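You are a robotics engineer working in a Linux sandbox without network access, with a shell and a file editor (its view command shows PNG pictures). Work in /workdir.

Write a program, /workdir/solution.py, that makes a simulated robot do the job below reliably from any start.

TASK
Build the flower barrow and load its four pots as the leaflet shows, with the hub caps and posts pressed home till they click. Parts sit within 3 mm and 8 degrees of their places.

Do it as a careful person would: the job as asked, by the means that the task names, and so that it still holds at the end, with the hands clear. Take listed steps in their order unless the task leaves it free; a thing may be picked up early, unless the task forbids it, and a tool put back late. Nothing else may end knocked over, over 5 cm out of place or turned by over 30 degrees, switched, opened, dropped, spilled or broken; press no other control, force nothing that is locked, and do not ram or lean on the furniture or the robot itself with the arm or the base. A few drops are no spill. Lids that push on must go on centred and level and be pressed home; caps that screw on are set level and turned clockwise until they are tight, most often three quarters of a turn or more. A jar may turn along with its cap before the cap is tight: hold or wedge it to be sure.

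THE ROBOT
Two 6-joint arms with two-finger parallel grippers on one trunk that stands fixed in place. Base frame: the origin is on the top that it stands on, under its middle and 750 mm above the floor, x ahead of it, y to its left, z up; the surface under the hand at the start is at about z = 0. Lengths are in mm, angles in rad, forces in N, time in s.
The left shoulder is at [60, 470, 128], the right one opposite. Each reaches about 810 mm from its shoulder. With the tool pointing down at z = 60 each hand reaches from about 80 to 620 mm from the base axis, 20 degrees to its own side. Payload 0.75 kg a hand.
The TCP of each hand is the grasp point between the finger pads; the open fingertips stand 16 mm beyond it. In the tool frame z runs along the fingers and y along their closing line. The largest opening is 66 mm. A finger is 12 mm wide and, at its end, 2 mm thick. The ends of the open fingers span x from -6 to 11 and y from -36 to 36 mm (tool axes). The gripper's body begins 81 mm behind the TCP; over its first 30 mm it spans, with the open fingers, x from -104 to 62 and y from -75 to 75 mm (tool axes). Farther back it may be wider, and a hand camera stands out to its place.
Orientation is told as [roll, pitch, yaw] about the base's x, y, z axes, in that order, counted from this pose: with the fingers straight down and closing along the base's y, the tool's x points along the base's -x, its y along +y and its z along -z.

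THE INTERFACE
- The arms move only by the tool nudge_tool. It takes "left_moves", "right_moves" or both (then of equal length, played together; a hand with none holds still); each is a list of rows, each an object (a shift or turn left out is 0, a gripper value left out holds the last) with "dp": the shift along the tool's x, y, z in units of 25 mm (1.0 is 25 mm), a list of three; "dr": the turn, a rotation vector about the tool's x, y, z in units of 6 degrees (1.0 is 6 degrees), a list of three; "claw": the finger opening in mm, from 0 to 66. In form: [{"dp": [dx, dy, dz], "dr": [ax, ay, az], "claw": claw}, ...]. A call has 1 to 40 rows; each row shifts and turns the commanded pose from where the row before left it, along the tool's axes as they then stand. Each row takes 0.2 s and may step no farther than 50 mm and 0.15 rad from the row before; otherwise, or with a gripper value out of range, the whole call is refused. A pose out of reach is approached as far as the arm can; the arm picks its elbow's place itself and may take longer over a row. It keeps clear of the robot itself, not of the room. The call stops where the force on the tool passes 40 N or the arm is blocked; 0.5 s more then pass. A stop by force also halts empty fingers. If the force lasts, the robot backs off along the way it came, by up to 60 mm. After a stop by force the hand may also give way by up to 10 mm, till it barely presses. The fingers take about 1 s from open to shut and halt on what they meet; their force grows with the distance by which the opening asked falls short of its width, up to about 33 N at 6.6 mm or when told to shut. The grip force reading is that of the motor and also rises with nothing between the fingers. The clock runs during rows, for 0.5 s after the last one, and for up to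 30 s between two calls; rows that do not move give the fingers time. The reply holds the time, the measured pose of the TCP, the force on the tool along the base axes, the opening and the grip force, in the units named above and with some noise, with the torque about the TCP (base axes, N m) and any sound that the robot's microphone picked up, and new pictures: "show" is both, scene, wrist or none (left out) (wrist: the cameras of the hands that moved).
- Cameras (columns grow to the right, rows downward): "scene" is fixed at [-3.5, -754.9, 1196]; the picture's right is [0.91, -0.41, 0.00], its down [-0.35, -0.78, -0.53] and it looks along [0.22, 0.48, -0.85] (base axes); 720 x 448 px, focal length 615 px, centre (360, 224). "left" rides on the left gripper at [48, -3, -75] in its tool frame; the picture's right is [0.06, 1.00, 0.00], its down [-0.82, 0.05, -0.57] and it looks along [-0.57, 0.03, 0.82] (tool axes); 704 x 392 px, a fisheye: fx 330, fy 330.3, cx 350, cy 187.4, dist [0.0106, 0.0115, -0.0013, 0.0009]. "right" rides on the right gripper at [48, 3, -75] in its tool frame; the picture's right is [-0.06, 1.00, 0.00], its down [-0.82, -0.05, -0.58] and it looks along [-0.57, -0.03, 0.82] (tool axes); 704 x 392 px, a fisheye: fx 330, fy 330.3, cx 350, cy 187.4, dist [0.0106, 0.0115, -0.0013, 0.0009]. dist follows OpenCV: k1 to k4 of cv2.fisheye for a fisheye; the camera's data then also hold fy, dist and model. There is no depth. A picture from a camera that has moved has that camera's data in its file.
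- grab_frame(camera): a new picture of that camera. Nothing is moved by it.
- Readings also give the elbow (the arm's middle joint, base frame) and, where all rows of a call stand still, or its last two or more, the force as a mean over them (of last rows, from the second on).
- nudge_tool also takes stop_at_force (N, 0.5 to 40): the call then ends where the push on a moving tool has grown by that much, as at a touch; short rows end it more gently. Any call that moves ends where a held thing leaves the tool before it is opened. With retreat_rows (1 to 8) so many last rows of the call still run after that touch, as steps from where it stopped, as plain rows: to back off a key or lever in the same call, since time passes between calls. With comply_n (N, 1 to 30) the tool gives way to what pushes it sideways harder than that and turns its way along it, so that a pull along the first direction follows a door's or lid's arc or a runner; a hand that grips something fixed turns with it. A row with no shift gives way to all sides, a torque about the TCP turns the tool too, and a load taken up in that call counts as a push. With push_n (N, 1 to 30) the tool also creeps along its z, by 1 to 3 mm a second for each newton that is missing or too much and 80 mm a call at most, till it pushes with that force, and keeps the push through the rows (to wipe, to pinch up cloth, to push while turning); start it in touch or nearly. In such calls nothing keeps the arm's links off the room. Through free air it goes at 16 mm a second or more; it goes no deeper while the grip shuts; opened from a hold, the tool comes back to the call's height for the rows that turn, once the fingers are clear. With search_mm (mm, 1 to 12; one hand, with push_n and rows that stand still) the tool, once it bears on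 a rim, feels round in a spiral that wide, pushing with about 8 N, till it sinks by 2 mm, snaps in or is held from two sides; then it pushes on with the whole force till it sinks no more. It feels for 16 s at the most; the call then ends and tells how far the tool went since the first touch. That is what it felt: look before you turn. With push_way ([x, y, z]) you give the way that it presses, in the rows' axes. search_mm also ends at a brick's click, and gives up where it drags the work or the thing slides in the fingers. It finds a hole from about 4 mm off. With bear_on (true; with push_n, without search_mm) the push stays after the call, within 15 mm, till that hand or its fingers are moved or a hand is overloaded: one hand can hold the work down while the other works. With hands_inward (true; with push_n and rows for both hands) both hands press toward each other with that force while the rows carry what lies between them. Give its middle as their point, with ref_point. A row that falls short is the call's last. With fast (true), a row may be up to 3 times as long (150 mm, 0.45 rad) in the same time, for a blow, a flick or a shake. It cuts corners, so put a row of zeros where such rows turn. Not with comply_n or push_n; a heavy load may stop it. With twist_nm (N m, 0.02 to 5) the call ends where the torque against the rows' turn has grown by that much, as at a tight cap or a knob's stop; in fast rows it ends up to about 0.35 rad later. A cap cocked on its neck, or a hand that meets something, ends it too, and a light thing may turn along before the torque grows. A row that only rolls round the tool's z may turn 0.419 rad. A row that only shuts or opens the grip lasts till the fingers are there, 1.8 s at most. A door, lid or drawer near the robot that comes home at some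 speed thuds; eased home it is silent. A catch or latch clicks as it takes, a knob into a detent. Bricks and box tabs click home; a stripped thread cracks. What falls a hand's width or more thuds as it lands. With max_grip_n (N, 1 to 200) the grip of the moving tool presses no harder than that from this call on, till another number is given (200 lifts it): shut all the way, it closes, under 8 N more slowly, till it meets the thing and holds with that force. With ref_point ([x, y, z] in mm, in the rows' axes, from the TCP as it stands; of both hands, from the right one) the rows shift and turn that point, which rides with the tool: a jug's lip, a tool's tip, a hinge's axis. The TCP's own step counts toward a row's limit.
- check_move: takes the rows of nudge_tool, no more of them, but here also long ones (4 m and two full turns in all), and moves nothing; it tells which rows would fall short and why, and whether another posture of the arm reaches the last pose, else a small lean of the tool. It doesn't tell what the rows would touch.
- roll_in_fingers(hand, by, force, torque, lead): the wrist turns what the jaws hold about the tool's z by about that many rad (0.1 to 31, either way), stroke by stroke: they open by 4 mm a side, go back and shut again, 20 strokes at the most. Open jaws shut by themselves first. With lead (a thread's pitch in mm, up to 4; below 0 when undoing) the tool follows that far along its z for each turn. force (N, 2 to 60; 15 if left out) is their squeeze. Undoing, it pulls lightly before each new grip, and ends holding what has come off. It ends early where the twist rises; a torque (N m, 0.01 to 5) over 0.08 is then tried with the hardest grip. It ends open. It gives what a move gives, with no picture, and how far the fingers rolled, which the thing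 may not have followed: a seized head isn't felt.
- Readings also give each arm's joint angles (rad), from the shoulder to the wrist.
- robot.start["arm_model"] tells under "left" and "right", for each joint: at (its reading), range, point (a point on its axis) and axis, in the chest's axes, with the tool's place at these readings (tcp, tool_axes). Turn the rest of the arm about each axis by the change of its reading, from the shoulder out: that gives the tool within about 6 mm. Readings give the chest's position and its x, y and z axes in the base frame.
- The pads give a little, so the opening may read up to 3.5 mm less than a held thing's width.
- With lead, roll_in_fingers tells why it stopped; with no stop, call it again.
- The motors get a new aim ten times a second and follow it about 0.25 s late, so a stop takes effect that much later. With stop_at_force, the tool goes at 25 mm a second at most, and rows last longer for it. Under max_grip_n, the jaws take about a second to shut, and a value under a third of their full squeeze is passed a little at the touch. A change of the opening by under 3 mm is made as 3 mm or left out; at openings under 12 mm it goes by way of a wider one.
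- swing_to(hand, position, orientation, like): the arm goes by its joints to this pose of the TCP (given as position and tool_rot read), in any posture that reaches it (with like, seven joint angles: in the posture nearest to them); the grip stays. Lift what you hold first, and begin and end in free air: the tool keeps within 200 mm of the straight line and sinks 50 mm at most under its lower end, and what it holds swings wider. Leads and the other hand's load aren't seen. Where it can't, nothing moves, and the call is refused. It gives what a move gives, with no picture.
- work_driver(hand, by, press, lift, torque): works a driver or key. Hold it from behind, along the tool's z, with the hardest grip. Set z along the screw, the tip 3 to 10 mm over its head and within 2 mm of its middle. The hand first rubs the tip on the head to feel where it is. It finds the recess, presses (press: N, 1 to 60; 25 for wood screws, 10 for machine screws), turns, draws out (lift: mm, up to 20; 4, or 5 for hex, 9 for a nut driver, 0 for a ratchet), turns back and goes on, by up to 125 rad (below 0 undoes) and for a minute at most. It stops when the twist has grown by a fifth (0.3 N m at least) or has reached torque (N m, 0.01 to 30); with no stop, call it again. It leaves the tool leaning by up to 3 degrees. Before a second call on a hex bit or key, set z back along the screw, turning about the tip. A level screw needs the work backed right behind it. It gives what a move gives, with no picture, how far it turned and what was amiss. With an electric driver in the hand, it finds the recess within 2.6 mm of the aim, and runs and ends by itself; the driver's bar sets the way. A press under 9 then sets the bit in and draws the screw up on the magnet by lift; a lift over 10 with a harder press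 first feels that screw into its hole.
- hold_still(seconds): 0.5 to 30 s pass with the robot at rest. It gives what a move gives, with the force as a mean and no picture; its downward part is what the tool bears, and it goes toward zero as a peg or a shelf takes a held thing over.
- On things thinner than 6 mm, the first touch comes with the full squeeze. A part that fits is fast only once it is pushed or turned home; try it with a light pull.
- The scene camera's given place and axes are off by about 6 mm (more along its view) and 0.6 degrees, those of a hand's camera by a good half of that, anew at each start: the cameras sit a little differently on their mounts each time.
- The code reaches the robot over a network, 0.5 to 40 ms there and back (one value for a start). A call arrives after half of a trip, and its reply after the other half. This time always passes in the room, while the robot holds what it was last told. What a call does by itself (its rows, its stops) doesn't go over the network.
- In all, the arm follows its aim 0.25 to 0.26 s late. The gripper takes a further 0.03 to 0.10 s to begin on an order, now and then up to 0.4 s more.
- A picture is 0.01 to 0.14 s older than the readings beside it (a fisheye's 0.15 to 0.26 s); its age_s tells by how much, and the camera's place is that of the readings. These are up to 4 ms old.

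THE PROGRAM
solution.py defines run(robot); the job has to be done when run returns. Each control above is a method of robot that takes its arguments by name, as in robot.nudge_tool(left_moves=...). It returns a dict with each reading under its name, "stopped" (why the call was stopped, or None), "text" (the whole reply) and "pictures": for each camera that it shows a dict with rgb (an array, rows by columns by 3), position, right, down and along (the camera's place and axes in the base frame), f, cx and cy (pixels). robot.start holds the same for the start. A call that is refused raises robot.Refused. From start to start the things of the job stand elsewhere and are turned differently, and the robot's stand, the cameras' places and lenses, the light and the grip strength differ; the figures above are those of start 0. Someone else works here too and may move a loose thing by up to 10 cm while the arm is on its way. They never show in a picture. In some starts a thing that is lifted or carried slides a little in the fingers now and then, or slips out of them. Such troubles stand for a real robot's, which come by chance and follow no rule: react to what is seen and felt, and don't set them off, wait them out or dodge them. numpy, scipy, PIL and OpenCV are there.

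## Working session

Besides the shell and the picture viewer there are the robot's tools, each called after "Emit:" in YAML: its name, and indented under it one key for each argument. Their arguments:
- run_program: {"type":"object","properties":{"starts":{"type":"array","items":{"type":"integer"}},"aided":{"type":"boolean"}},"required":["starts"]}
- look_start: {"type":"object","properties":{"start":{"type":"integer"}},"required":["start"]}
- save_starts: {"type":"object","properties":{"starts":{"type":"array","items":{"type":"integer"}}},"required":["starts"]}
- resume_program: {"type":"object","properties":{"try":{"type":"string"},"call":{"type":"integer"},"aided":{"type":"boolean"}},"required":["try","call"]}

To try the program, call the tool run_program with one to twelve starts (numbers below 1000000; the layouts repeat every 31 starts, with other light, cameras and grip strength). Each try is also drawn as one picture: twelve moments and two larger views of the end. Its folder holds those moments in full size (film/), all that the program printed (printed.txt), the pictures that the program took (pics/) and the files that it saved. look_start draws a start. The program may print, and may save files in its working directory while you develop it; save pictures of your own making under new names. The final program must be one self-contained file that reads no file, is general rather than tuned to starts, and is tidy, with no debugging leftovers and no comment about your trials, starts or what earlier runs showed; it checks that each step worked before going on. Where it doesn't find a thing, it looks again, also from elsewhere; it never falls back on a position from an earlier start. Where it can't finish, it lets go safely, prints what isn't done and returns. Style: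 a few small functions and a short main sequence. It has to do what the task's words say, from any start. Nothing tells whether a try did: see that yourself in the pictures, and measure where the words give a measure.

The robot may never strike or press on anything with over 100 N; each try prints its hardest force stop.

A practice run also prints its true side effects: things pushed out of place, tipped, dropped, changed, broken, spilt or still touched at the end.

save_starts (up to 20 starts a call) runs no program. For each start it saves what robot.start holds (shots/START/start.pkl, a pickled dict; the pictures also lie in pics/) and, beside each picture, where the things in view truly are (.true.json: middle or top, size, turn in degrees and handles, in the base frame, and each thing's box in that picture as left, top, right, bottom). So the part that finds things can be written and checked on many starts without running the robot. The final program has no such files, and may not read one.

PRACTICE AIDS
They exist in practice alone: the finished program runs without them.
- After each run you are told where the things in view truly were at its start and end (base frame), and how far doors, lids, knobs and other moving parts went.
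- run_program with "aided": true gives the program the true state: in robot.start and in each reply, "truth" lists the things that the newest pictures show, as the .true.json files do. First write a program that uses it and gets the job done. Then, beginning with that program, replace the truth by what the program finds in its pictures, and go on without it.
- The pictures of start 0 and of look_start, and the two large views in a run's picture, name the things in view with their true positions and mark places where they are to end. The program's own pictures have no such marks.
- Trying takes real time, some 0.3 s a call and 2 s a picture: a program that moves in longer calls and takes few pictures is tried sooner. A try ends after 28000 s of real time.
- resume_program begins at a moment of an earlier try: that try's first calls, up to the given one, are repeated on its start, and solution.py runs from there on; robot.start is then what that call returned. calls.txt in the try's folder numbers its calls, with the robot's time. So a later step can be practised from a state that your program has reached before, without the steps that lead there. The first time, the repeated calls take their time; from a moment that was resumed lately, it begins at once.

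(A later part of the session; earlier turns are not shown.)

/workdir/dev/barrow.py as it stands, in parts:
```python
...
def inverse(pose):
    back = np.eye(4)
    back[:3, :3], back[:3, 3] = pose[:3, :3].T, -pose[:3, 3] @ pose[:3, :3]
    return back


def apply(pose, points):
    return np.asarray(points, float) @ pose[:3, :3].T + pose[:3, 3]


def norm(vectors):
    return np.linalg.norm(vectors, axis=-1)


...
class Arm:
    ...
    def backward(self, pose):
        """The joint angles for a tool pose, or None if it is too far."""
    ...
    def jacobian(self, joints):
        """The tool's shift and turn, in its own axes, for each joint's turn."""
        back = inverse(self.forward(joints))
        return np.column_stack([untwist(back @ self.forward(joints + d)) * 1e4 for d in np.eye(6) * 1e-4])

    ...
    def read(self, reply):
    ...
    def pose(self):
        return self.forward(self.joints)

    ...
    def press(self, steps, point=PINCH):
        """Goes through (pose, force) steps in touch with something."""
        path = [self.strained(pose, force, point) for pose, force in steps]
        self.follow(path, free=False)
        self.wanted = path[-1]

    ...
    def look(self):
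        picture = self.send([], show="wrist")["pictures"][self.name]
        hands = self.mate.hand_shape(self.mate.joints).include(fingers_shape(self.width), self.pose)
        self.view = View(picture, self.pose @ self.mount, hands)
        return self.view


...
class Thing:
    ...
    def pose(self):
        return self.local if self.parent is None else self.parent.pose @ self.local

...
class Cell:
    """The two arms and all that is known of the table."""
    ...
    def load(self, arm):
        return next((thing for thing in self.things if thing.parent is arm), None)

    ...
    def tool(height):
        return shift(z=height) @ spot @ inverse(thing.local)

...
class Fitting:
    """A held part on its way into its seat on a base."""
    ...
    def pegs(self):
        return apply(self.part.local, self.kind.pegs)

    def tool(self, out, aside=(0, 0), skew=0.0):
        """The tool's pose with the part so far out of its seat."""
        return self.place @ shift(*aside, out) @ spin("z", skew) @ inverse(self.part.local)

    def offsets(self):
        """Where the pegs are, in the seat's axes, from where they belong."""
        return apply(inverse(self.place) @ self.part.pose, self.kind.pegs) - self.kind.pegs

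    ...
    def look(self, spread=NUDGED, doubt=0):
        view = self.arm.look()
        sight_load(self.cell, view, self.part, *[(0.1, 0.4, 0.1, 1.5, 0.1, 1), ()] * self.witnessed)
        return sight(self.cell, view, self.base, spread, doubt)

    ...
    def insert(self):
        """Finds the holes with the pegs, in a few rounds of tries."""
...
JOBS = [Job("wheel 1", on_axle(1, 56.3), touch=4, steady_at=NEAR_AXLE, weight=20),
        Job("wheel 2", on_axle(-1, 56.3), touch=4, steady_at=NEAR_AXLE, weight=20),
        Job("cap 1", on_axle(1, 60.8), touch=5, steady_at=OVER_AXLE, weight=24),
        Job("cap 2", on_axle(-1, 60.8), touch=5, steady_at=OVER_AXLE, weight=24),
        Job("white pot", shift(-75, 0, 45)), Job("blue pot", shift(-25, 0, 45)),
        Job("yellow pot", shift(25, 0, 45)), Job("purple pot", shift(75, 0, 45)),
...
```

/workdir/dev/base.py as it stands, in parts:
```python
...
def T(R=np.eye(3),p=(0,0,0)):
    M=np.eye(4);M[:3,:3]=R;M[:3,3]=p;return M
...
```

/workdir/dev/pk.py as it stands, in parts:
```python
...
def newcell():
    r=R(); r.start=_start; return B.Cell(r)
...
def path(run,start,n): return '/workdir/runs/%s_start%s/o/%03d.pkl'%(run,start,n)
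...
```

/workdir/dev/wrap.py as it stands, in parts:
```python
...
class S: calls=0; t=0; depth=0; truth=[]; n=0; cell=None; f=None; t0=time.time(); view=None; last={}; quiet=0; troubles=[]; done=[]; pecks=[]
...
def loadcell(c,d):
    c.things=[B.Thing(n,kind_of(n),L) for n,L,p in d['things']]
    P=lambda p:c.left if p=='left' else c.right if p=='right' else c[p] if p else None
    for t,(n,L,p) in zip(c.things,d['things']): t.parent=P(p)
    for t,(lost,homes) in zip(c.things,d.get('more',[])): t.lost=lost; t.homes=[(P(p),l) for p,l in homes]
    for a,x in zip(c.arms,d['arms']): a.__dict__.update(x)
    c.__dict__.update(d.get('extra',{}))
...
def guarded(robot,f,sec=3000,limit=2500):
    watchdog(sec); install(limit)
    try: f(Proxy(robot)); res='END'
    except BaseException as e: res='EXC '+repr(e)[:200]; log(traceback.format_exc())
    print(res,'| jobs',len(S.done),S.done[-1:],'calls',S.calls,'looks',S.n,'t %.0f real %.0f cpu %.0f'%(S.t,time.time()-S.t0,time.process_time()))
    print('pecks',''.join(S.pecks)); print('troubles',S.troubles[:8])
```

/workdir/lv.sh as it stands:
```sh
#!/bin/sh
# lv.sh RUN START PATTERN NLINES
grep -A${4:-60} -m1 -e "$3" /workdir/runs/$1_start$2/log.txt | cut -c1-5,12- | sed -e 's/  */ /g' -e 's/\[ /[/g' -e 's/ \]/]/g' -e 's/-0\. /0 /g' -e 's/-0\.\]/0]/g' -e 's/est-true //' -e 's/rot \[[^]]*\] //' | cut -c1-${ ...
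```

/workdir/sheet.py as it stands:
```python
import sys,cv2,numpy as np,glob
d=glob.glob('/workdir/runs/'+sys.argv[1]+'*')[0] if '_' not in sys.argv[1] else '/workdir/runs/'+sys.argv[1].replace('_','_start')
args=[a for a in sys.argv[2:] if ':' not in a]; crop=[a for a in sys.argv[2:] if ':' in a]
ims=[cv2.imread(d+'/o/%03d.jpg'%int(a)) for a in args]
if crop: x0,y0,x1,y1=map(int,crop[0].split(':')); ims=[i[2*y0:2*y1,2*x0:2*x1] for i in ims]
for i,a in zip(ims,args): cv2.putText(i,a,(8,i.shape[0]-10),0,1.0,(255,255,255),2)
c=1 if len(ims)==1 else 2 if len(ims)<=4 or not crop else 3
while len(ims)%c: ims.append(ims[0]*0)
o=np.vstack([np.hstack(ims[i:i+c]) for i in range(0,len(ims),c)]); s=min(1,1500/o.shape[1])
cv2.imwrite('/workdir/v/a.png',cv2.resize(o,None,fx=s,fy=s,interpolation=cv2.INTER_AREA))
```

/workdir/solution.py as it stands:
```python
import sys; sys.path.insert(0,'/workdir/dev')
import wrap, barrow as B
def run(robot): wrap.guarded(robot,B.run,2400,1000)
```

```bash
cd /workdir; for s in 50 33 43 32 38 55 52 36; do echo "== $s"; ./lv.sh 012 $s "JOB cap 1" 900 200 | grep -e "^ *[0-9]* offsets" -e "peck [TF]" -e TROUBLE -e '!!' -e JOB -e push_home -e "seated [TF]" | sed -e 's/offsets //' | cut -c1-90 | tr '\n' '|' | cut -c1-2300; echo; done
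```

```text
== 50
 367 === JOB cap 1 real 2141s cpu 158s| 396 [-0.5 -1.9 6.7]| 397 [-1.3 -1.4 6.2]| 400 -> peck False [-1.4 -0.6 13.2]| 406 [0.3 -1.1 5.9]| 407 [0.1 -1.1 6.]| 410 -> peck False [-0.6 -0.5 14.3]| 419 [-0.2 -0.5 6.]| 420 [0.9 0 4.8]| 423 -> peck False [2.2 3.2 14.2]| 431 [0.3 -0.8 6.6]| 432 [-0.3 -1.1 6.1]| 435 -> peck False [0.3 -2.1 13.4]| 441 [1. 0.7 5.9]| 442 [1.6 1.1 3.9]| 443 -> peck True [1.6 1.1 3.9]| 443 push_home 1| 444 [0.9 1.7 1.]| 446 [0.1 1.1 -0.3]| 448 [-0.8 0.2 -1.5]| 450 [-1.2 -1.7 -2.6]| 452 [-2.2 -3.4 -4.3]| 454 -> push_home None [-1.8 -3.2 -4.1]| 468 -> seated False| 468 TROUBLE the cap 1 isn't home| 480 === JOB cap 1 real 2404s cpu 165s| 480 TROUBLE the cap 1 can't be moved|

== 33
 250 === JOB cap 1 real 1812s cpu 142s| 250 TROUBLE there is no way to fit the cap 1| 260 === JOB cap 1 real 1838s cpu 148s| 260 TROUBLE there is no way to fit the cap 1| 267 === JOB cap 1 real 1862s cpu 154s| 291 [-0.6 -2. 7.1]| 292 [-1. -0.6 4.3]| 293 -> peck True [0.7 1.6 4.4]| 293 push_home 1| 294 [-2.3 0.3 -0.2]| 296 [-0.6 1.2 0.1]| 298 [-0.8 1.2 -0.1]| 300 [-1.5 1.3 -1.4]| 302 [-1. 0.9 -1.4]| 304 -> push_home None [0.5 0.9 1.5]| 317 -> seated False| 317 TROUBLE the cap 1 isn't home| 332 === JOB cap 1 real 2023s cpu 160s| 332 TROUBLE the cap 1 can't be moved| 340 === JOB cap 1 real 2045s cpu 166s| 348 !! None right hand out of reach, approached as far as the arm can: row 2 (row 2: the | 361 TROUBLE the cap 1 isn't where it was| 372 === JOB cap 1 real 2104s cpu 170s| 374 TROUBLE the cap 1 isn't where it was| l= JOB',j.name,'real %.0fs cpu %.0fs'%(time.time()-S.t0,time.process_time())); return _jo|

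== 43
 247 === JOB cap 1 real 1830s cpu 137s| 247 TROUBLE there is no way to fit the cap 1| 257 === JOB cap 1 real 1855s cpu 143s| 284 [-0.2 -1. 6.7]| 285 [0.6 -1. 6.1]| 288 -> peck False [1.6 -0.6 12.2]| 294 [-0.5 0.2 5.7]| 295 [-0.5 0.3 5.]| 298 -> peck False [-1.2 0.7 13.4]| 304 [1.3 0 6.9]| 305 [2.5 -0.4 6.4]| 308 -> peck False [4.1 -1.3 13.1]| 315 [-3. 0.1 6.5]| 316 [-1.6 1.6 4.3]| 319 -> peck False [-1. 0.4 13.]| 327 [-0.7 0.5 5.4]| 328 [-0.8 1. 3.6]| 329 -> peck True [1.1 0.9 1.6]| 329 push_home 1| 330 [6.3 0.8 0.9]| 332 [6.8 0.3 0.8]| 334 [7.3 -0.6 0.5]| 336 [-7.3 5.1 -40.7]| 338 [-6. 4.8 -41.1]| 340 -> push_home None [-6. 4.8 -41.3]| 354 -> seated False| 354 TROUBLE the cap 1 isn't home| 363 === JOB cap 1 real 2149s cpu 149s| 363 TROUBLE the cap 1 can't be moved| 370 === JOB cap 1 real 2167s cpu 155s| 382 push_home 1| 383 [1.3 2.5 -1.4]| 385 [0.1 0.5 -0.4]| 387 [-1.8 0.9 -2.8]| 389 [-0.7 0.8 -4.2]| 391 [-2.6 0.6 -5.2]| 393 -> push_home None [-2.9 1.8 -4.4]| 406 -> seated False| 406 TROUBLE the cap 1 isn't home| 418 === JOB cap 1 real 2274s cpu 160s| 436 TROUBLE there is no way to fit the cap 1| 445 === JOB cap 1 real 2332s cpu 166s| 445 TROUBLE there is no way to fit the cap 1| l= JOB',j.name,'real %.0fs cpu %.0fs'%(time.time()-S.t0,time.process_time())); return _jo|

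== 32
 156 === JOB cap 1 real 1581s cpu 134s| 181 [0.8 -0.7 6.2]| 182 [0.7 1. 5.1]| 185 -> peck False [1.9 2.9 14.7]| 190 [-0.8 -0.8 6.2]| 191 [-0.2 -0.3 5.4]| 194 -> peck False [-0.1 1.3 15.3]| 200 [0 -0.2 5.9]| 201 [0.2 0.5 4.4]| 202 -> peck True [-0.1 0.5 4.4]| 202 push_home 1| 203 [0.3 0.5 0.7]| 205 [0.5 1.6 0.6]| 207 [0.7 3.7 -2.2]| 209 [-0.1 3.2 -0.5]| 211 !! stopped in row 5 (left hand): the force on the tool passed its limit at 42 N (the | 211 TROUBLE the left arm was stopped in row 5 (left hand): the force on the tool passed i| 223 === JOB cap 1 real 1790s cpu 136s| 238 TROUBLE there is no way to fit the cap 1| 246 === JOB cap 1 real 1873s cpu 145s| 246 TROUBLE there is no way to fit the cap 1| 252 === JOB cap 1 real 1913s cpu 153s| 252 TROUBLE there is no way to fit the cap 1| 258 === JOB cap 1 real 1938s cpu 161s| 258 TROUBLE there is no way to fit the cap 1| 264 === JOB cap 1 real 1967s cpu 170s| 264 TROUBLE there is no way to fit the cap 1| l= JOB',j.name,'real %.0fs cpu %.0fs'%(time.time()-S.t0,time.process_time())); return _jo|

== 38
 323 === JOB cap 1 real 1948s cpu 141s| 340 TROUBLE there is no way to fit the cap 1| 349 === JOB cap 1 real 2002s cpu 147s| 374 [0 -0.6 7.2]| 375 [-0.9 -0.3 7.2]| 378 -> peck False [-1.3 -0.9 12.5]| 385 [0.8 0.4 7.2]| 386 [0.4 -0.4 7.]| 389 -> peck False [3.1 1.1 13.4]| 397 [-2.3 -0.9 7.7]| 398 [-2.7 -0.9 7.5]| 401 -> peck False [-2.8 -3.5 14.2]| 411 [-8.3 -8.7 8.8]| 412 [-8.8 -11.5 9.3]| 415 -> peck False [-9. -13.7 13.1]| 421 [-7.9 -7.3 10.]| 422 [-8.3 -12.3 10.8]| 425 -> peck False [-8.7 -12.7 14.]| 432 [-6.8 -8.7 10.]| 433 [-9.5 -13.4 10.8]| 436 -> peck False [-9. -14.6 14.7]| 438 TROUBLE the body isn't where it was| 450 === JOB cap 1 real 2272s cpu 152s| 466 [-11.5 -6.1 15.1]| 467 [-14. -10.9 15.1]| 470 -> peck False [-13.9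 -12.5 16.1]| 479 [-10.7 -7.6 15.8]| 480 [-12.6 -12.1 14.5]| 483 -> peck False [-11.7 -12.8 14.6]| 490 [-11.2 -8.3 16.5]| 491 [-13.2 -12.2 15.]| 494 -> peck False [-13.2 -12.8 14.7]|

== 55
 365 === JOB cap 1 real 2049s cpu 144s| 393 [-2.3 -2.8 6.9]| 394 [-2.6 -0.8 7.]| 397 -> peck False [-4.4 0.4 14.9]| 402 [-0.7 -1.9 5.8]| 403 [-0.1 -0.4 6.]| 406 -> peck False [1.5 0.5 14.3]| 413 [1. -2.3 5.3]| 414 [0.1 -0.3 5.4]| 417 -> peck False [-0.2 1.5 15.9]| 425 [1.1 -1.6 5.6]| 426 [0.5 0 5.4]| 429 -> peck False [0.7 2.6 13.6]| 436 [0.4 1.8 6.3]| 437 [1.2 1.9 5.7]| 440 -> peck False [2. 3.7 13.5]| 446 [2.3 1.9 5.4]| 447 [1.2 2.3 4.3]| 448 -> peck True [1.2 2.4 4.3]| 448 push_home 1| 449 [0.3 2. 1.4]| 451 [0.6 1.7 -1.4]| 453 [0.8 1.4 -1.7]| 455 [3. -0.1 -5.8]| 457 [7.4 -1.2 -10.6]| 459 -> push_home None [7.9 -2.2 -10.7]| 473 -> seated False| 473 TROUBLE the cap 1 isn't home| 484 === JOB cap 1 real 2352s cpu 152s| 484 TROUBLE the cap 1 can't be moved| 493 === JOB cap 1 real 2373s cpu 158s| 509 TROUBLE there is no way to fit the cap 1|

== 52
 246 === JOB cap 1 real 1799s cpu 155s| 252 !! None right hand out of reach, approached as far as the arm can: row 4 (row 4: the | 254 !! None right hand out of reach, approached as far as the arm can: row 3 (row 3: the | 255 !! None right hand out of reach, approached as far as the arm can: row 4 (row 4: the | 260 TROUBLE the fingers didn't close on the cap 1| 269 === JOB cap 1 real 1840s cpu 157s| 274 !! None right hand out of reach, approached as far as the arm can: row 4 (row 4: the | 276 !! None right hand out of reach, approached as far as the arm can: row 2 (row 2: the | 277 !! None right hand out of reach, approached as far as the arm can: row 3 (row 3: the | 278 !! None right hand out of reach, approached as far as the arm can: row 3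 (row 3: the | 282 TROUBLE the fingers didn't close on the cap 1| 291 === JOB cap 1 real 1878s cpu 158s| 291 TROUBLE there is no way to fit the cap 1| 299 === JOB cap 1 real 1901s cpu 164s| 299 TROUBLE there is no way to fit the cap 1| 307 === JOB cap 1 real 1924s cpu 170s| 313 !! None right hand out of reach, approached as far as the arm can: row 2 (row 2: the | 314 !! None right hand out of reach, approached as far as the arm can: row 3 (row 3: the | 319 TROUBLE the fingers didn't close on the cap 1| 328 === JOB cap 1 real 1958s cpu 171s| 332 !! None right hand out of reach, approached as far as the arm can: row 4 (row 4: the | 334 !! None right hand out of reach, approached as far as the arm can: row 2 (row 2: the | 340 TROUBLE the fingers didn't close on the cap 1| l= JOB',j.name,'real %.0fs cpu %.0fs'%(time.time()-S.t0,time.process_time())); return _jo|

== 36
 203 === JOB cap 1 real 1652s cpu 132s| 203 TROUBLE the cap 1 can't be moved| 212 === JOB cap 1 real 1732s cpu 176s| 212 TROUBLE the cap 1 can't be moved| 219 === JOB cap 1 real 1807s cpu 218s| 219 TROUBLE there is no way to fit the cap 1| 226 === JOB cap 1 real 1826s cpu 224s| 226 TROUBLE there is no way to fit the cap 1| 233 === JOB cap 1 real 1844s cpu 230s| 233 TROUBLE there is no way to fit the cap 1| 240 === JOB cap 1 real 1863s cpu 235s| 240 TROUBLE the cap 1 can't be moved| l= JOB',j.name,'real %.0fs cpu %.0fs'%(time.time()-S.t0,time.process_time())); return _jo|
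```

```bash
cd /workdir; python sheet.py 012_50 88 89 93 97 150:60:560:330
```

```text
(no output)
```

View /workdir/v/a.png

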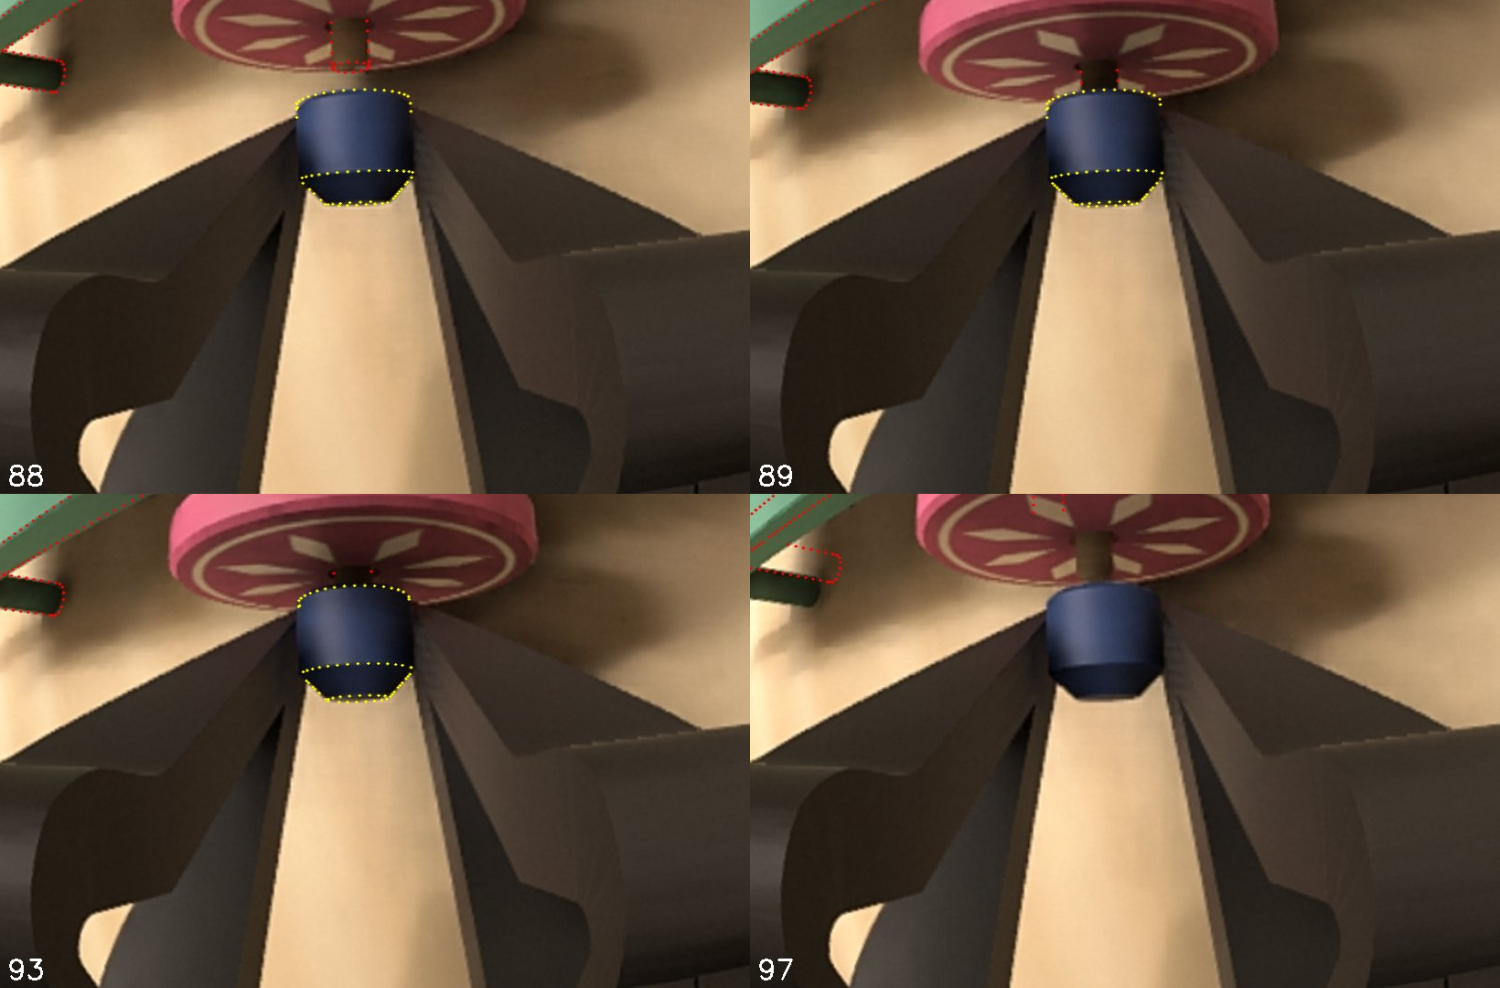

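```bash
cd /workdir; ./lv.sh 012 33 "293 .*push_home" 75 170 | grep -v -e LOOK -e "look$"; echo; ./lv.sh 012 32 "202 .*push_home" 38 170 | grep -v -e LOOK -e "look$"; grep -h "heard" runs/012_*/log.txt | cut -c1-200 | head
```

```text
 293 push_home 1
 294 move r 3 to [295. -69.2 29.2] err [3. -0.2 0.7] F [0.7 -7.7 -6.] w 16.8 push [1.3 9.9 0.]
 294 offsets [-2.3 0.3 -0.2]
 295 sight_load cap 1 q 0.69 n 40 moved [-0.1 -0.3 0.2 1.3 -0.3 0] [[-1.1 0 -0.9] yaw -2.0 tilt 88.7/89]
 295 search body q 0.84 n 271 moved [-1.1 -0.1 0.3 0.2 0 1.6] [[-1.2 -0.4 0.9] yaw 0.3 tilt 0.5/0]
 295 -> look True offsets [0.4 0.6 1.7]
 296 move r 2 to [298.3 -67.6 29.7] err [1. -0.2 -0.6] F [-3.1 -9.9 -5.1] w 16.8 push [1.5 14.9 0]
 296 offsets [-0.6 1.2 0.1]
 297 sight_load cap 1 q 0.59 n 35 moved [0. 0.3 0. 0.4 0.1 0.1] [[-1.7 0.5 -0.8] yaw -0.5 tilt 89.2/89]
 297 search body q 0.86 n 279 moved [-0.4 -0.8 -0.1 -0.2 0.1 0.8] [[-1.7 0. 0.7] yaw 0.0 tilt 0.4/0]
 297 -> look True offsets [0.5 1.2 1.4]
 298 move r 2 to [299.6 -66.3 29.3] err [1.4 0. -0.2] F [-1. -11.1 -6.4] w 16.8 push [1.7 19.9 0]
 298 offsets [-0.8 1.2 -0.1]
 299 sight_load cap 1 q 0.57 n 33 moved [0.1 0.1 0 0.1 0 0] [[-0.9 0.1 -0.8] yaw -0.6 tilt 89.9/90]
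 299 search body q 0.88 n 283 moved [-0.8 -0.7 0.3 -0.1 0.1 0.7] [[-0.9 -0.7 1.] yaw -0.2 tilt 0.3/0]
 299 -> look True offsets [0.6 1.3 1.1]
 300 move r 2 to [301.3 -65.1 29.5] err [2.2 1.2 -0.3] F [-1.7 -13.4 -8.5] w 16.8 push [1.8 24.9 0.]
 300 offsets [-1.5 1.3 -1.4]
 301 sight_load cap 1 q 0.56 n 24 moved [0 -0.1 0.2 0.6 -0.1 0.] [[-1.4 0.3 -0.4] yaw -0.7 tilt 89.3/89]
 301 search body q 0.86 n 280 moved [-0.8 -1.2 0.2 0 0.1 1.1] [[-1. 0.1 1.1] yaw -0.1 tilt 0.2/0]
 301 -> look True offsets [0.4 1.3 1.]
 302 move r 2 to [303.8 -62.8 29.6] err [1.5 1.3 0.1] F [-2.6 -13.2 -9.2] w 16.8 push [1.5 28. 0.]
 302 offsets [-1. 0.9 -1.4]
 303 sight_load cap 1 q 0.55 n 27 moved [-0.1 -0.2 0.2 0.6 -0.1 0] [[-1.6 -0.5 -0.8] yaw -1.7 tilt 89.6/89]
 303 search body q 0.86 n 277 moved [-0.6 -1.4 0.1 0.1 0. 0.9] [[-0.4 -0.8 1.2] yaw -0.2 tilt 0.2/0]
 303 -> look True offsets [0.4 0.8 1.]
 304 move r 1 to [305.4 -61.3 29.7] err [-0.1 -0.4 -0.1] F [-1.8 -1.3 -4.2] w 16.8 
 304 -> push_home None offsets [0.5 0.9 1.5]
 304 withdraw right 23.8
 305 claw r 23.8 -> 23.8 F [-0.9 -0.9 0.2]
 306 move r 4 to [307.2 -72.6 49.2] err [2.4 -0.6 -3.3] F [2.3 2.2 -2.2] w 23.8 
 307 move r 4 to [313.2 -88.9 79.1] err [1.4 0.1 -1.4] F [-0.7 0.1 -2.5] w 23.8 
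 308 move l 1 to [302.1 -0.1 59.9] err [-0.1 -0.1 0.] F [1.3 -2.6 1.2] w 0.0 
 308 withdraw left 0
 309 claw l 0 -> 0.0 F [1. -2.3 1.4]
 310 move l 5 to [302. -0.1 84.9] err [-0.9 0.6 -4.] F [-0.4 1.5 -1.2] w 0.0 
 311 move l 4 to [301.1 0.4 120.9] err [-0.6 0.7 -2.6] F [-0.3 0.2 -1.4] w 0.0 
 312 move l 19 to [246.5 420. 279.] err [-2.5 1.6 1.4] F [2.1 -1.1 2.2] w 0.0 
 312 seated cap 1 right
 313 search body q 0.90 n 361 moved [0.1 0.9 -0.2 0.1 0.1 -0.1] [[-0.6 -0.7 1.] yaw -0.3 tilt 0.0/0]
 313 search cap 1 q 0.79 n 62 moved [0.3 1.3 -0.5 -2. 0.3 1.8] [[-1.3 0.7 -1.5] yaw 1.1 tilt 91.3/91]
 313 look_at cap 1
 314 move r 11 to [279.8 -80.7 80.1] err [-1.1 -2.6 -2.2] F [0.5 1. -1.5] w 23.8 
 315 search body q 0.95 n 243 moved [-0.3 0.5 -0.3 0. -0.2 -0.1] [[-0.3 -1.2 0.8] yaw -0.3 tilt 0.0/0]
 315 search cap 1 q 0.06 n 4 moved [-1. -1.1 0.3 0.8 0.1 0.2] [[0 0.3 -0.1] yaw 0.9 tilt 86.3/91]
 315 look_at cap 1
 316 move r 10 to [280.4 -120.1 91.9] err [-0.5 -0.8 -0.6] F [1.8 3.3 0.] w 23.8 
 317 search body q 0.75 n 98 moved [0.2 -0.6 -0.7 -0.1 0.1 -0.2] [[-0.9 -0.5 0.3] yaw -0.5 tilt 0.0/0]
 317 search cap 1 q 0.01 n 1 moved [-0.1 0.7 0.4 0.5 -0.2 0.2] [[-1. 5.9 -2.] yaw 3.8 tilt 81.9/91]
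 317 -> seated False
 317 TROUBLE the cap 1 isn't home
 317 recover cap 1
 319 claw l 66 -> 66.0 F [-0.5 -0.2 0.4]
 320 move r 1 to [280. -121.7 91.1] err [-0.4 0. 0.2] F [0.6 0.9 0.2] w 23.8 
 321 move r 2 to [280. -121.7 136.1] err [0.7 1.7 -4.2] F [0.4 -0.1 -3.5] w 23.8 
 323 claw r 66 -> 66.0 F [0.6 0.1 -0.2]
 324 move r 11 to [246.5 -420. 279.] err [-0.9 0.6 0.9] F [-0.1 0.5 -2.] w 66.0 
 324 survey body,cap 1
 325 move l 12 to [99.9 100.8 332.5] err [-0.5 1.2 -1.4] F [0.2 4.2 -2.6] w 66.0 
 326 find body
 326 detect body q 0.89 [252.1 9. -0.6] on [[-1.7 -0.1 -0.4] yaw -0.3 tilt 0.4/0]
 326 -> found [252.1 9. -0.6] [[-1.7 -0.1 -0.4] yaw -0.3 tilt 0.4/0]

 202 push_home 1
 203 move l 3 to [236.8 80.1 28.8] err [0.4 0.6 -0.1] F [-2.4 8.9 -0.7] w 17.0 push [-0.2 -10. 0.2]
 203 offsets [0.3 0.5 0.7]
 204 sight_load cap 1 q 0.74 n 52 moved [-0.4 1.7 -0.1 -0.3 -0.7 -0.1] [[0. -0.6 -2.] yaw 0.5 tilt 91.2/90]
 204 search body q 0.88 n 56 moved [0.2 0.3 -0.1 0.1 0. 0.4] [[2.1 1.2 1.3] yaw 1.4 tilt 0.9/0]
 204 -> look True offsets [0.2 2.2 0.7]
 205 move l 2 to [237.3 80. 30.1] err [0.3 0.6 -0.6] F [-2.5 8.6 -5.3] w 17.0 push [-0.1 -15. 0.2]
 205 offsets [0.5 1.6 0.6]
 206 sight_load cap 1 q 0.75 n 48 moved [-0.4 1.2 -0.1 1.6 0.4 2.9] [[0. -0.8 -3.3] yaw -0.3 tilt 88.8/89]
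 206 search body q 0.86 n 57 moved [-0.1 -0.8 0.1 0.2 0. -0.5] [[1. 1.2 1.5] yaw 1.0 tilt 0.7/0]
 206 -> look True offsets [-0.3 3.2 0.8]
 207 move l 2 to [237.6 79.7 31.3] err [1. -2.3 -2.6] F [0.5 8.3 -5.8] w 17.0 push [-0.4 -20. 0.3]
 207 offsets [0.7 3.7 -2.2]
 208 sight_load cap 1 q 0.47 n 23 moved [0.3 -0.4 -0.5 0.3 0.2 0.8] [[0.2 -1.1 -2.6] yaw 0.0 tilt 90.1/91]
 208 search body q 0.75 n 50 moved [0.9 -2.6 -0.3 0.1 -0.1 -0.2] [[1.9 1.5 1.2] yaw 0.8 tilt 0.8/0]
 208 -> look True offsets [-0.3 3.4 0.2]
 209 move l 2 to [238.5 77.3 31.1] err [0.2 -0.5 -2.1] F [-1.8 13.4 -7.3] w 17.0 push [-0.5 -25. 0.3]
 209 offsets [-0.1 3.2 -0.5]
 210 sight_load cap 1 q 0.50 n 26 moved [0.1 -0.4 -0.4 0.6 0.3 0.8] [[0.3 -0.9 -2.1] yaw 0.2 tilt 89.5/90]
 210 search body q 0.47 n 34 moved [0.1 -2. 0.2 0.1 0. -0.1] [[3.3 0.4 1.4] yaw 0.7 tilt 2.8/0]
 210 -> look False offsets [0.1 2.7 -1.1]
 211 !! stopped in row 5 (left hand): the force on the tool passed its limit at 42 N (the readings are from after the stop); the commanded pose is now the measured one st
 211 move l 1 to [238.6 78.1 30.5] err [2.7 -8. 9.2] F [1.5 -1.8 7.3] w 17.0 push [-0.6 -28. 0.3]
 211 TROUBLE the left arm was stopped in row 5 (left hand): the force on the tool passed its limit at 42 N (the readings are from after the stop); the commanded pose is n
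 211 recover cap 1
 212 move l 1 to [241.3 70.1 39.8] err [0.5 0.3 0.1] F [2.1 0.2 0.3] w 17.0 
 213 move l 2 to [241.3 70.1 84.8] err [-0.5 5.1 -14.1] F [0.9 1.4 -13.2] w 17.0 
 215 move r 1 to [241.9 9.4 77.3] err [-0.3 0.2 -0.3] F [1.1 1.8 -0.4] w 0.0 
 216 move r 2 to [241.9 9.4 122.3] err [-0.3 -0.2 8.3] F [-0.3 0.2 -1.9] w 0.0 
 218 claw r 66 -> 65.9 F [-0.6 -1.1 0.6]
 219 move l 13 to [246.5 420. 279.] err [-1.9 0.7 0.4] F [-0.1 -0.3 -2.] w 17.0 
```

```bash
cd /workdir; sed -n 283,296p runs/012_start33/calls.txt | cut -c1-250; grep -n "LOOK" runs/012_start33/log.txt | awk '$2>=285 && $2<=296'; cat dev/base.py | head -30; cat runs/009_start14/solution.py | head -60; ./lv.sh 012 33 "267 .*JOB" 40 170
```

```text
283 814.9 s nudge_tool
284 816.0 s nudge_tool
285 818.1 s nudge_tool
286 819.6 s nudge_tool
287 821.1 s nudge_tool
288 822.2 s nudge_tool
289 824.0 s nudge_tool
290 825.5 s nudge_tool
291 827.9 s nudge_tool
292 831.8 s nudge_tool
293 832.9 s nudge_tool
294 835.0 s nudge_tool
295 836.1 s nudge_tool
296 838.0 s nudge_tool
564: 288  822.2         LOOK #67 right
575: 293  832.9         LOOK #68 right
585: 295  836.1       LOOK #69 right
import numpy as np, cv2, pickle, time
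from scipy.spatial.transform import Rotation as Rot
R0=np.diag([-1.,1,-1])
rad=np.radians
def rot(r): return Rot.from_euler('xyz',r).as_matrix()@R0
def rv(v): return Rot.from_rotvec(v).as_matrix()
def logR(R): return Rot.from_matrix(R).as_rotvec()
def Rz(a): return rv([0,0,a])
def Ry(a): return rv([0,a,0])
def Rx(a): return rv([a,0,0])
def T(R=np.eye(3),p=(0,0,0)):
    M=np.eye(4);M[:3,:3]=R;M[:3,3]=p;return M
def toolR(yaw,tilt=0,side=0):
    "yaw: heading of the tool's -x (deg); tilt>0: fingers point toward the heading (camera low)"
    return Rz(rad(yaw))@Ry(-rad(tilt))@Rx(rad(side))@R0
LIM=np.array([[-3.054,3.054],[-1.815,1.221],[0.035,3.106],[-3.054,3.054],[-1.83,2.199],[-3.054,3.054]])
UP,OFF,FORE,HAND=305.94,0.1974,300.,200.
def fk(h,q):
    s=-1 if h=='left' else 1
    R=Rz(s*q[0])@Ry(q[1]); p=np.array([60,-s*470,128.])+R@np.array([60,0,300.])
    R=R@Ry(q[2]); p=p+R@[0,0,FORE]
    R=R@Rz(s*q[3])@Ry(q[4])@Rz(s*q[5])
    return T(R,p+R[:,2]*HAND)
def ik(h,p,R):
    s=-1 if h=='left' else 1
    w=np.array(p)-R[:,2]*HAND-[60,-s*470,128.]
    a=np.arctan2(w[1],w[0]); r=np.hypot(w[0],w[1]); d=np.linalg.norm(w)
    if d>UP+FORE-1: return None
    q2=np.arctan2(r,w[2])-np.arccos((UP**2+d*d-FORE**2)/(2*UP*d))-OFF
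    q3=np.pi-np.arccos((UP**2+FORE**2-d*d)/(2*UP*FORE))+OFF
import sys; sys.path.insert(0,'/workdir/dev')
from vis import *
H=('left','right')
def rows_to(A,B,n):
    v=logR(A[:3,:3].T@B[:3,:3]); d=(B[:3,3]-A[:3,3])/n; R=A[:3,:3]; out=[]
    for i in range(n):
        out.append({'dp':list(R.T@d/25),'dr':list(np.degrees(v/n)/6)}); R=R@rv(v/n)
    return out
def run(robot):
    watchdog(900); D=[]; cmd={}
    def rec(tag,o): D.append(dict(tag=tag,c={h:cmd[h].copy() for h in cmd},o={k:v for k,v in o.items() if k not in('truth',)}))
    def swing(h,M):
        o=robot.swing_to(hand=h,position=list(M[:3,3]),orientation=list(Rot.from_matrix(M[:3,:3]@R0).as_euler('xyz'))); cmd[h]=M; rec('swing',o); return o
    def go(h,M,tag='go',claw=None,pad=0,**k):
        n=int(max(1,np.ceil(np.linalg.norm(M[:3,3]-cmd[h][:3,3])/25),np.ceil(np.linalg.norm(logR(M[:3,:3].T@cmd[h][:3,:3]))/.12)))
        r=rows_to(cmd[h],M,n)+[{}]*pad
        if claw is not None: r[0]['claw']=claw
        o=robot.nudge_tool(**{h+'_moves':r},**k); cmd[h]=M; rec(tag,o)
        if o['stopped']: print(tag,o['stopped'])
        return o
    swing('right',T(toolR(0),(250,-170,200))); swing('left',T(toolR(-30),(250,200,280)))
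    rec('he',robot.grab_frame(camera='left'))
    go('left',T(toolR(-90,75),(250,60,350)))
    for yaw in (0,-45,-90,0,45,90,135,180):
        go('right',T(toolR(yaw),(250,-170,200))); rec('sil%d'%yaw,robot.grab_frame(camera='left'))
    go('right',T(toolR(90),(250,-170,200)),claw=0,pad=5); rec('silshut',robot.grab_frame(camera='left'))
    go('right',T(toolR(0),(250,-170,200))); rec('silshut0',robot.grab_frame(camera='left'))
    go('left',T(toolR(-30),(250,300,280)))
    # stiffness: press on the table
    for name,R,p in (('v',toolR(20),(300,-115)),('t',toolR(60,35),(300,-115))):
        go('right',T(R,(*p,120))); go('right',T(R,(*p,40)),name+'hover',pad=2)
        for z in (20,10,0,-10,-20,-30,-40): o=go('right',T(R,(*p,z)),name+'press',pad=3)
        M=cmd['right']; q=ik('right',M[:3,3],M[:3,:3])
        for j in range(5):
            for d in (.02,-.02,0): o=go('right',fk('right',q+d*np.eye(6)[j]),name+'poke',pad=3)
        for z in (-30,-20,-10,0,10,20,40): o=go('right',T(R,(*p,z)),name+'lift',pad=3)
    print(o['text'])
    R=toolR(20); go('right',T(R,(300,-115,60))); go('right',T(R,(300,-115,30)))
    o=go('right',T(R,(300,-115,-20)),'stop',stop_at_force=5); print(o['text'][:200],o['right_position'],o['right_force'])
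    for i in range(2): o=go('right',cmd['right'],'still',pad=2); print(o['right_position'],o['right_force'])
    o=go('right',cmd['right'],'push',pad=10,push_n=15); print(o['text'][:200],o['right_position'],o['right_force'])
    o=go('right',cmd['right'],'still',pad=2); print(o['right_position'],o['right_force'])
    o=go('right',T(p=(0,0,60))@cmd['right'],'up'); print(o['right_position'],o['right_force'])
    pickle.dump(D,open('d.pkl','wb'))
 267 === JOB cap 1 real 1862s cpu 154s
 267 do_job cap 1
 267 take_hold right cap 1 [-1.8 -6.6 18.8] 18
 268 move r 11 to [295.4 -346.3 42.6] err [-0.3 0.9 0.7] F [-0.7 -0.2 1.3] w 66.0 
 269 LOOK #64 right
 269 search cap 1 q 0.95 n 71 moved [0.9 1.6 0.2 0. -0.2 0] [[-2.1 -2.5 -0.2] yaw -54.1 tilt 0.3/0]
 270 claw r 36 -> 36.0 F [0.2 -0.1 1.1]
 271 move r 4 to [281.6 -381. 26.6] err [1.6 -1. -0.8] F [2.4 2.4 -1.4] w 36.0 
 272 move r 2 to [277.9 -390.5 9.3] err [0.8 -1.4 -0.1] F [0.9 0.1 1.1] w 36.0 
 273 move r 1 to [277.9 -390.5 9.3] err [0.6 -0.5 -1.1] F [-1.9 -2.2 -0.3] w 36.0 
 274 claw r 0 -> 16.8 F [-0.3 -1.8 0.4]
 275 move r 4 to [278.7 -390.6 22.2] err [0.1 0.6 -1.3] F [0. -0.9 -2.] w 16.8 
 276 move r 3 to [278.8 -390. 45.9] err [0.6 0.6 -2.1] F [0.2 0.9 -2.7] w 16.8 
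 277 move r 21 to [246.5 -420. 279.] err [-2.1 2.3 -0.8] F [0. 0.5 -1.4] w 16.8 
 277 steady left [-50. -3.5 69.5]
 278 move l 19 to [299.6 -0.6 133.4] err [1.4 -0.8 -0.5] F [-1.3 3.2 -0.1] w 66.0 
 279 LOOK #65 left
 279 search body q 0.78 n 361 moved [-0.8 0.5 0.5 -0.1 0.1 0.2] [[0. -2.2 0.2] yaw -0.3 tilt 0.2/0]
 280 claw l 0 -> 0.0 F [-0.3 -1. 1.2]
 281 move l 6 to [300.3 -1.2 66.9] err [-1.2 -0.5 1.5] F [0.9 -0.7 1.8] w 0.0 
 282 move l 6 to [300.3 -1.2 58.9] err [-1.6 0. 0.8] F [-0.3 2.2 11.6] w 0.0 push [-0.8 -5.9 -24.]
 282 insert
 282 approach
 283 move r 14 to [294.3 -89.4 62.2] err [-0.5 -1. 0.3] F [0.4 -0.4 1.5] w 16.8 
 283 look 15
 284 LOOK #66 right
 284 sight_load cap 1 q 0.80 n 53 moved [-0.4 -1.6 0.8 -1. 0.3 0.] [[-1.2 -0.1 -0.7] yaw -0.2 tilt 91.0/90]
 284 search body q 0.88 n 282 moved [2.1 -0.7 0.3 0.1 -0.3 -0.1] [[-1.7 -0.3 0.4] yaw 0.6 tilt 0.3/0]
 284 -> look True offsets [-1.7 -33.3 21.8]
 284 -> approach None offsets [-1.7 -33.3 21.8]
 284 peck
 285 move r 3 to [292.1 -87.8 28.9] err [0 0.6 -0.2] F [-0.8 -1.3 1.5] w 16.8 
 286 move r 1 to [292.6 -84.3 28.9] err [0.2 -0.5 -1.1] F [-2.2 -2.2 -1.1] w 16.8 
 287 move r 1 to [292.9 -81.3 28.9] err [0.4 -0.6 -0.8] F [-1.5 -1.6 0.2] w 16.8 
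 287 look
 288 LOOK #67 right
 288 sight_load cap 1 q 0.77 n 50 moved [0 0. 0. 0.2 -0.1 0] [[-1.3 -0.2 -0.4] yaw -1.3 tilt 89.7/89]
 288 search body q 0.85 n 191 moved [0. 0 0.2 -0.1 0 -0.1] [[-1.8 -0.3 0.6] yaw 0.5 tilt 0.3/0]
 288 -> look True offsets [-0.7 0.6 12.8]
 289 move r 1 to [293. -79.4 28.9] err [-1.9 0.9 -1.] F [-1.4 -1. 0.] w 16.8 
 290 move r 1 to [293. -79.4 28.9] err [0.6 0.1 0.6] F [1.3 2.4 -1.6] w 16.8 
```

```bash
cd /workdir; cut -c1-400 runs/009_start14/printed.txt | tail -12; cat > dev/k.py <<'E'
import pickle,numpy as np,barrow as B,pk
np.set_printoptions(precision=1,suppress=True,linewidth=200)
D=pickle.load(open('/workdir/runs/009_start14/d.pkl','rb')); c=pk.newcell(); a=c.right
for d in D:
    if d['tag'][1:] in('hover','press','lift','poke'):
        o=d['o']; a.read(o); q=a.backward(d['c']['right']); J=a.jacobian(a.raw); R=a.told[:3,:3]
        W=np.r_[np.array(o['right_force'])@R,np.array(o['right_moment'])@R*1000]
        print(d['tag'],'dq',(q-a.raw)*1000,'tau',-J.T@W/1000,'F',o['right_force'])
E
cd dev; python k.py | head -32
```

```text
left_join [308.2, -103.1, 41.8] [1.0, 1.1, 2.2]
[308.1, -103.3, 41.3] [-0.1, -0.5, 2.3]
[308.0, -103.3, 41.0] [0.0, 0.2, 0.8]
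t: 125.9
left_position: [247.1, 299.8, 276.5]
left_tool_rot: [0.002, 0.007, -0.53]
left_force: [-0.7, 0.2, 0.4]
left_mean force: [0.13, -0.05, 0.04]
left_moment: [0.0, -0.02, 0.0]
left_grip_width: 65. [311.5, -100.0, 16.0] [-0.3, -1.9, 15.9]
[311.5, -100.0, 16.0] [-0.3, -1.8, 14.5]
[304.2, -110.8, 48.4] [0.6, 0.5, -2.2]
vhover dq [ 1.3 -6.   9.   3.5 -9.  -2.5] tau [ 0.5  2.9  1.4  0.1 -0.2 -0.1] F [0.3, -1.5, 6.9]
vpress dq [ 2.7 -9.4 11.2  2.7 -7.1 -3.8] tau [ 0.   1.2  0.7 -0.  -0.  -0. ] F [0.1, 0.1, 2.8]
vpress dq [  1.9   6.2  16.5   3.4 -13.6  -5. ] tau [ 0.3  7.9  3.5  0.  -0.2 -0. ] F [-2.1, -4.3, 17.9]
vpress dq [  3.4  25.9  19.7   2.1 -15.9  -0.6] tau [ 0.5 12.9  5.8  0.1 -0.3  0. ] F [-3.4, -7.3, 28.9]
vpress dq [  1.5  46.9  22.9  -3.  -22.3  -1.3] tau [-0.3  0.4  0.4 -0.2  0.2 -0. ] F [-0.4, 0.9, 0.6]
vpress dq [  2.8  65.4  30.   -4.4 -40.9   0.9] tau [-0.8  5.8  1.9 -0.4 -1.2  0. ] F [-4.3, -3.1, 15.3]
vpress dq [  2.4  89.1  29.6  -5.8 -57.1   1.6] tau [-1.  11.4  1.9 -0.5 -3.5  0. ] F [-10.7, -11.8, 31.6]
vpress dq [  3.2 112.2  30.8  -7.4 -78.2   3.4] tau [ 0.1  2.3  0.9  0.  -0.3  0. ] F [-0.8, -1.6, 5.8]
vpoke dq [  4.6 113.   30.3   1.4 -77.3  -3.3] tau [-0.  -0.1 -0.2  0.   0.   0. ] F [-0.4, -0.6, -0.3]
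vpoke dq [  0.2 113.4  29.7  -6.3 -78.8   1.8] tau [-0.4 -0.2 -0.6 -0.1 -0.3  0. ] F [-1.7, -0.9, -0.2]
vpoke dq [  5.  113.1  30.9  -6.5 -79.7   3.7] tau [ 0.   0.1  0.1  0.  -0.   0. ] F [0.2, 0.2, 0.3]
vpoke dq [  4.2 132.2  31.3  -6.3 -79.2   1.8] tau [ 0.1  1.7  0.1  0.  -0.5  0. ] F [-1.5, -2.7, 4.6]
vpoke dq [  1.7  92.1  32.   -6.1 -79.7  -0.8] tau [ 0.2 -0.9 -0.4  0.1  0.1  0. ] F [0.8, 0.2, -2.2]
vpoke dq [  1.5 112.4  31.8  -6.  -79.8  -3.1] tau [-0.   0.  -0.1  0.1 -0.1  0.1] F [0.0, -0.1, 0.4]
vpoke dq [  1.9 112.4  50.2  -6.  -78.3  -2.7] tau [ 0.6  3.7  5.1  0.1  2.  -0. ] F [6.6, 7.6, 5.9]
vpoke dq [  2.1 112.8  35.4  -7.4 -81.9  -1.9] tau [-0.1 -0.5 -1.2  0.  -0.6  0. ] F [-1.9, -2.6, -0.5]
vpoke dq [  2.1 112.3  37.2  -7.5 -81.1   6.5] tau [0.  0.6 0.6 0.1 0.1 0. ] F [0.7, 0.9, 1.2]
vpoke dq [  2.4 112.9  30.6  -6.6 -75.2   0.7] tau [-0.3  0.9  1.3 -0.2  0.5 -0. ] F [0.8, 2.6, 1.6]
vpoke dq [  3.2 112.5  31.  -13.9 -76.    9.7] tau [-0.4  0.1  0.3 -0.2  0.1 -0. ] F [-0.2, 1.3, 0.2]
vpoke dq [  3.5 112.9  30.9  -4.3 -77.    3. ] tau [ 0.  -0.3 -0.1  0.1  0.1  0. ] F [0.3, 0.2, -0.8]
vpoke dq [  3.2 112.8  29.7  -6.1 -73.2   3.2] tau [ 0.1  0.   0.2  0.   0.2 -0. ] F [0.4, 0.4, -0.3]
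vpoke dq [  2.4 113.   29.9  -5.5 -84.2   0. ] tau [-0.1 -0.1 -0.2 -0.1 -0.1  0. ] F [-0.3, -0.1, 0.0]
vpoke dq [  2.1 113.1  30.6  -4.9 -77.7   0.9] tau [-0.3 -0.4 -0.6 -0.1 -0.2  0. ] F [-1.1, -0.7, -0.9]
vlift dq [  3.7  91.2  32.7  -7.4 -81.2   3.2] tau [-0.2 -1.  -0.8 -0.  -0.1  0. ] F [-0.7, -0.4, -2.2]
vlift dq [  2.3  81.9  31.6  -6.3 -80.    1. ] tau [-0.1 -1.1 -0.8 -0.1 -0.   0. ] F [-0.6, -0.4, -2.6]
vlift dq [  3.1  81.3  31.5  -6.2 -79.3   1.5] tau [-0.3 -0.8 -0.7 -0.1 -0.1 -0. ] F [-1.1, -0.5, -1.9]
vlift dq [  2.9  78.   36.5  -6.1 -81.    1.2] tau [-0.4 -1.  -0.6 -0.1  0.   0. ] F [-0.8, 0.3, -2.4]
vlift dq [  3.4  78.2  33.8  -6.6 -75.7   1.8] tau [ 0.2 -0.9 -0.3  0.1  0.2 -0. ] F [0.7, 0.4, -2.3]
vlift dq [  3.   76.9  37.8  -5.3 -80.3   0.5] tau [-0.2 -1.5 -0.9 -0.1  0.1  0. ] F [-0.3, 0.3, -3.6]
vlift dq [  2.9  71.5  41.4  -5.1 -78.5   0.2] tau [ 0.  -1.  -0.4  0.   0.2  0. ] F [0.5, 0.5, -2.5]
thover dq [   4.1  142.7   43.2   89.7 -101.8  -99.1] tau [ 0.1  0.5  0.1  0.  -0.   0. ] F [-0.5, -1.1, 1.3]
tpress dq [   3.6  147.3   38.2  204.9 -102.1 -214.2] tau [0.4 0.9 1.  0.  0.4 0. ] F [1.3, 0.3, 2.1]
```

```bash
cd /workdir; cat > dev/res.py <<'E'
import pickle,numpy as np,wrap,barrow as B
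def resume(robot,f):
    cell=B.Cell(robot); d=pickle.load(open(f,'rb')); wrap.loadcell(cell,d['cell'])
    for a in cell.arms: a.read(robot.start)
    return cell
def show(tag,*arms):
    o=wrap.S.last
    for a in arms:
        J=a.jacobian(a.raw); R=a.told[:3,:3]; F=np.array(o[a.name+'_force'])
        W=np.r_[F@R,np.array(o[a.name+'_moment'])@R*1000]
        print(tag,a.name[0],'dq',(a.backward(a.aim)-a.raw)*1000,'tau',-J.T@W/1000,'F',F,'at',B.apply(a.pose,B.PINCH))
E
cat > solution.py <<'E'
import sys; sys.path.insert(0,'/workdir/dev')
import wrap, barrow as B, res, numpy as np
from barrow import *
def main(robot):
    cell=res.resume(robot,'/workdir/runs/012_start33/o/068.pkl'); L,R=cell.left,cell.right
    job=JOBS[2]; f=Fitting(cell,R,job); f.look(); res.show('0',L,R)
    hold=inverse(cell['body'].pose)@L.pose; Lp=L.pose; way=f.inward*[1,1,0]
    for w in (24,32,40,48):
        L.press([(Lp,-w*Z-6*way)]); res.show('w%d'%w,L)
        if wrap.force(L)[2]>24: break
    for force in (10,16,22,28,34,40,46,52):
        L.press([(Lp,-w*Z-max(6,force-12)*way)]); res.show('l%d'%force,L)
        R.press([(f.tool(0.5,f.offsets()[:,:2].mean(0).clip(-1,1)),force*f.inward)],f.pegs.mean(0)); res.show('r%d'%force,L,R)
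        f.look(); print('   offsets',f.offsets(),'clicks',cell.clicks,'body',cell['body'].pose[:2,3])
        if cell.clicks or norm(wrap.force(R))>33: break
def run(robot): wrap.guarded(robot,main,600,100)
E
```

```text
(no output)
```

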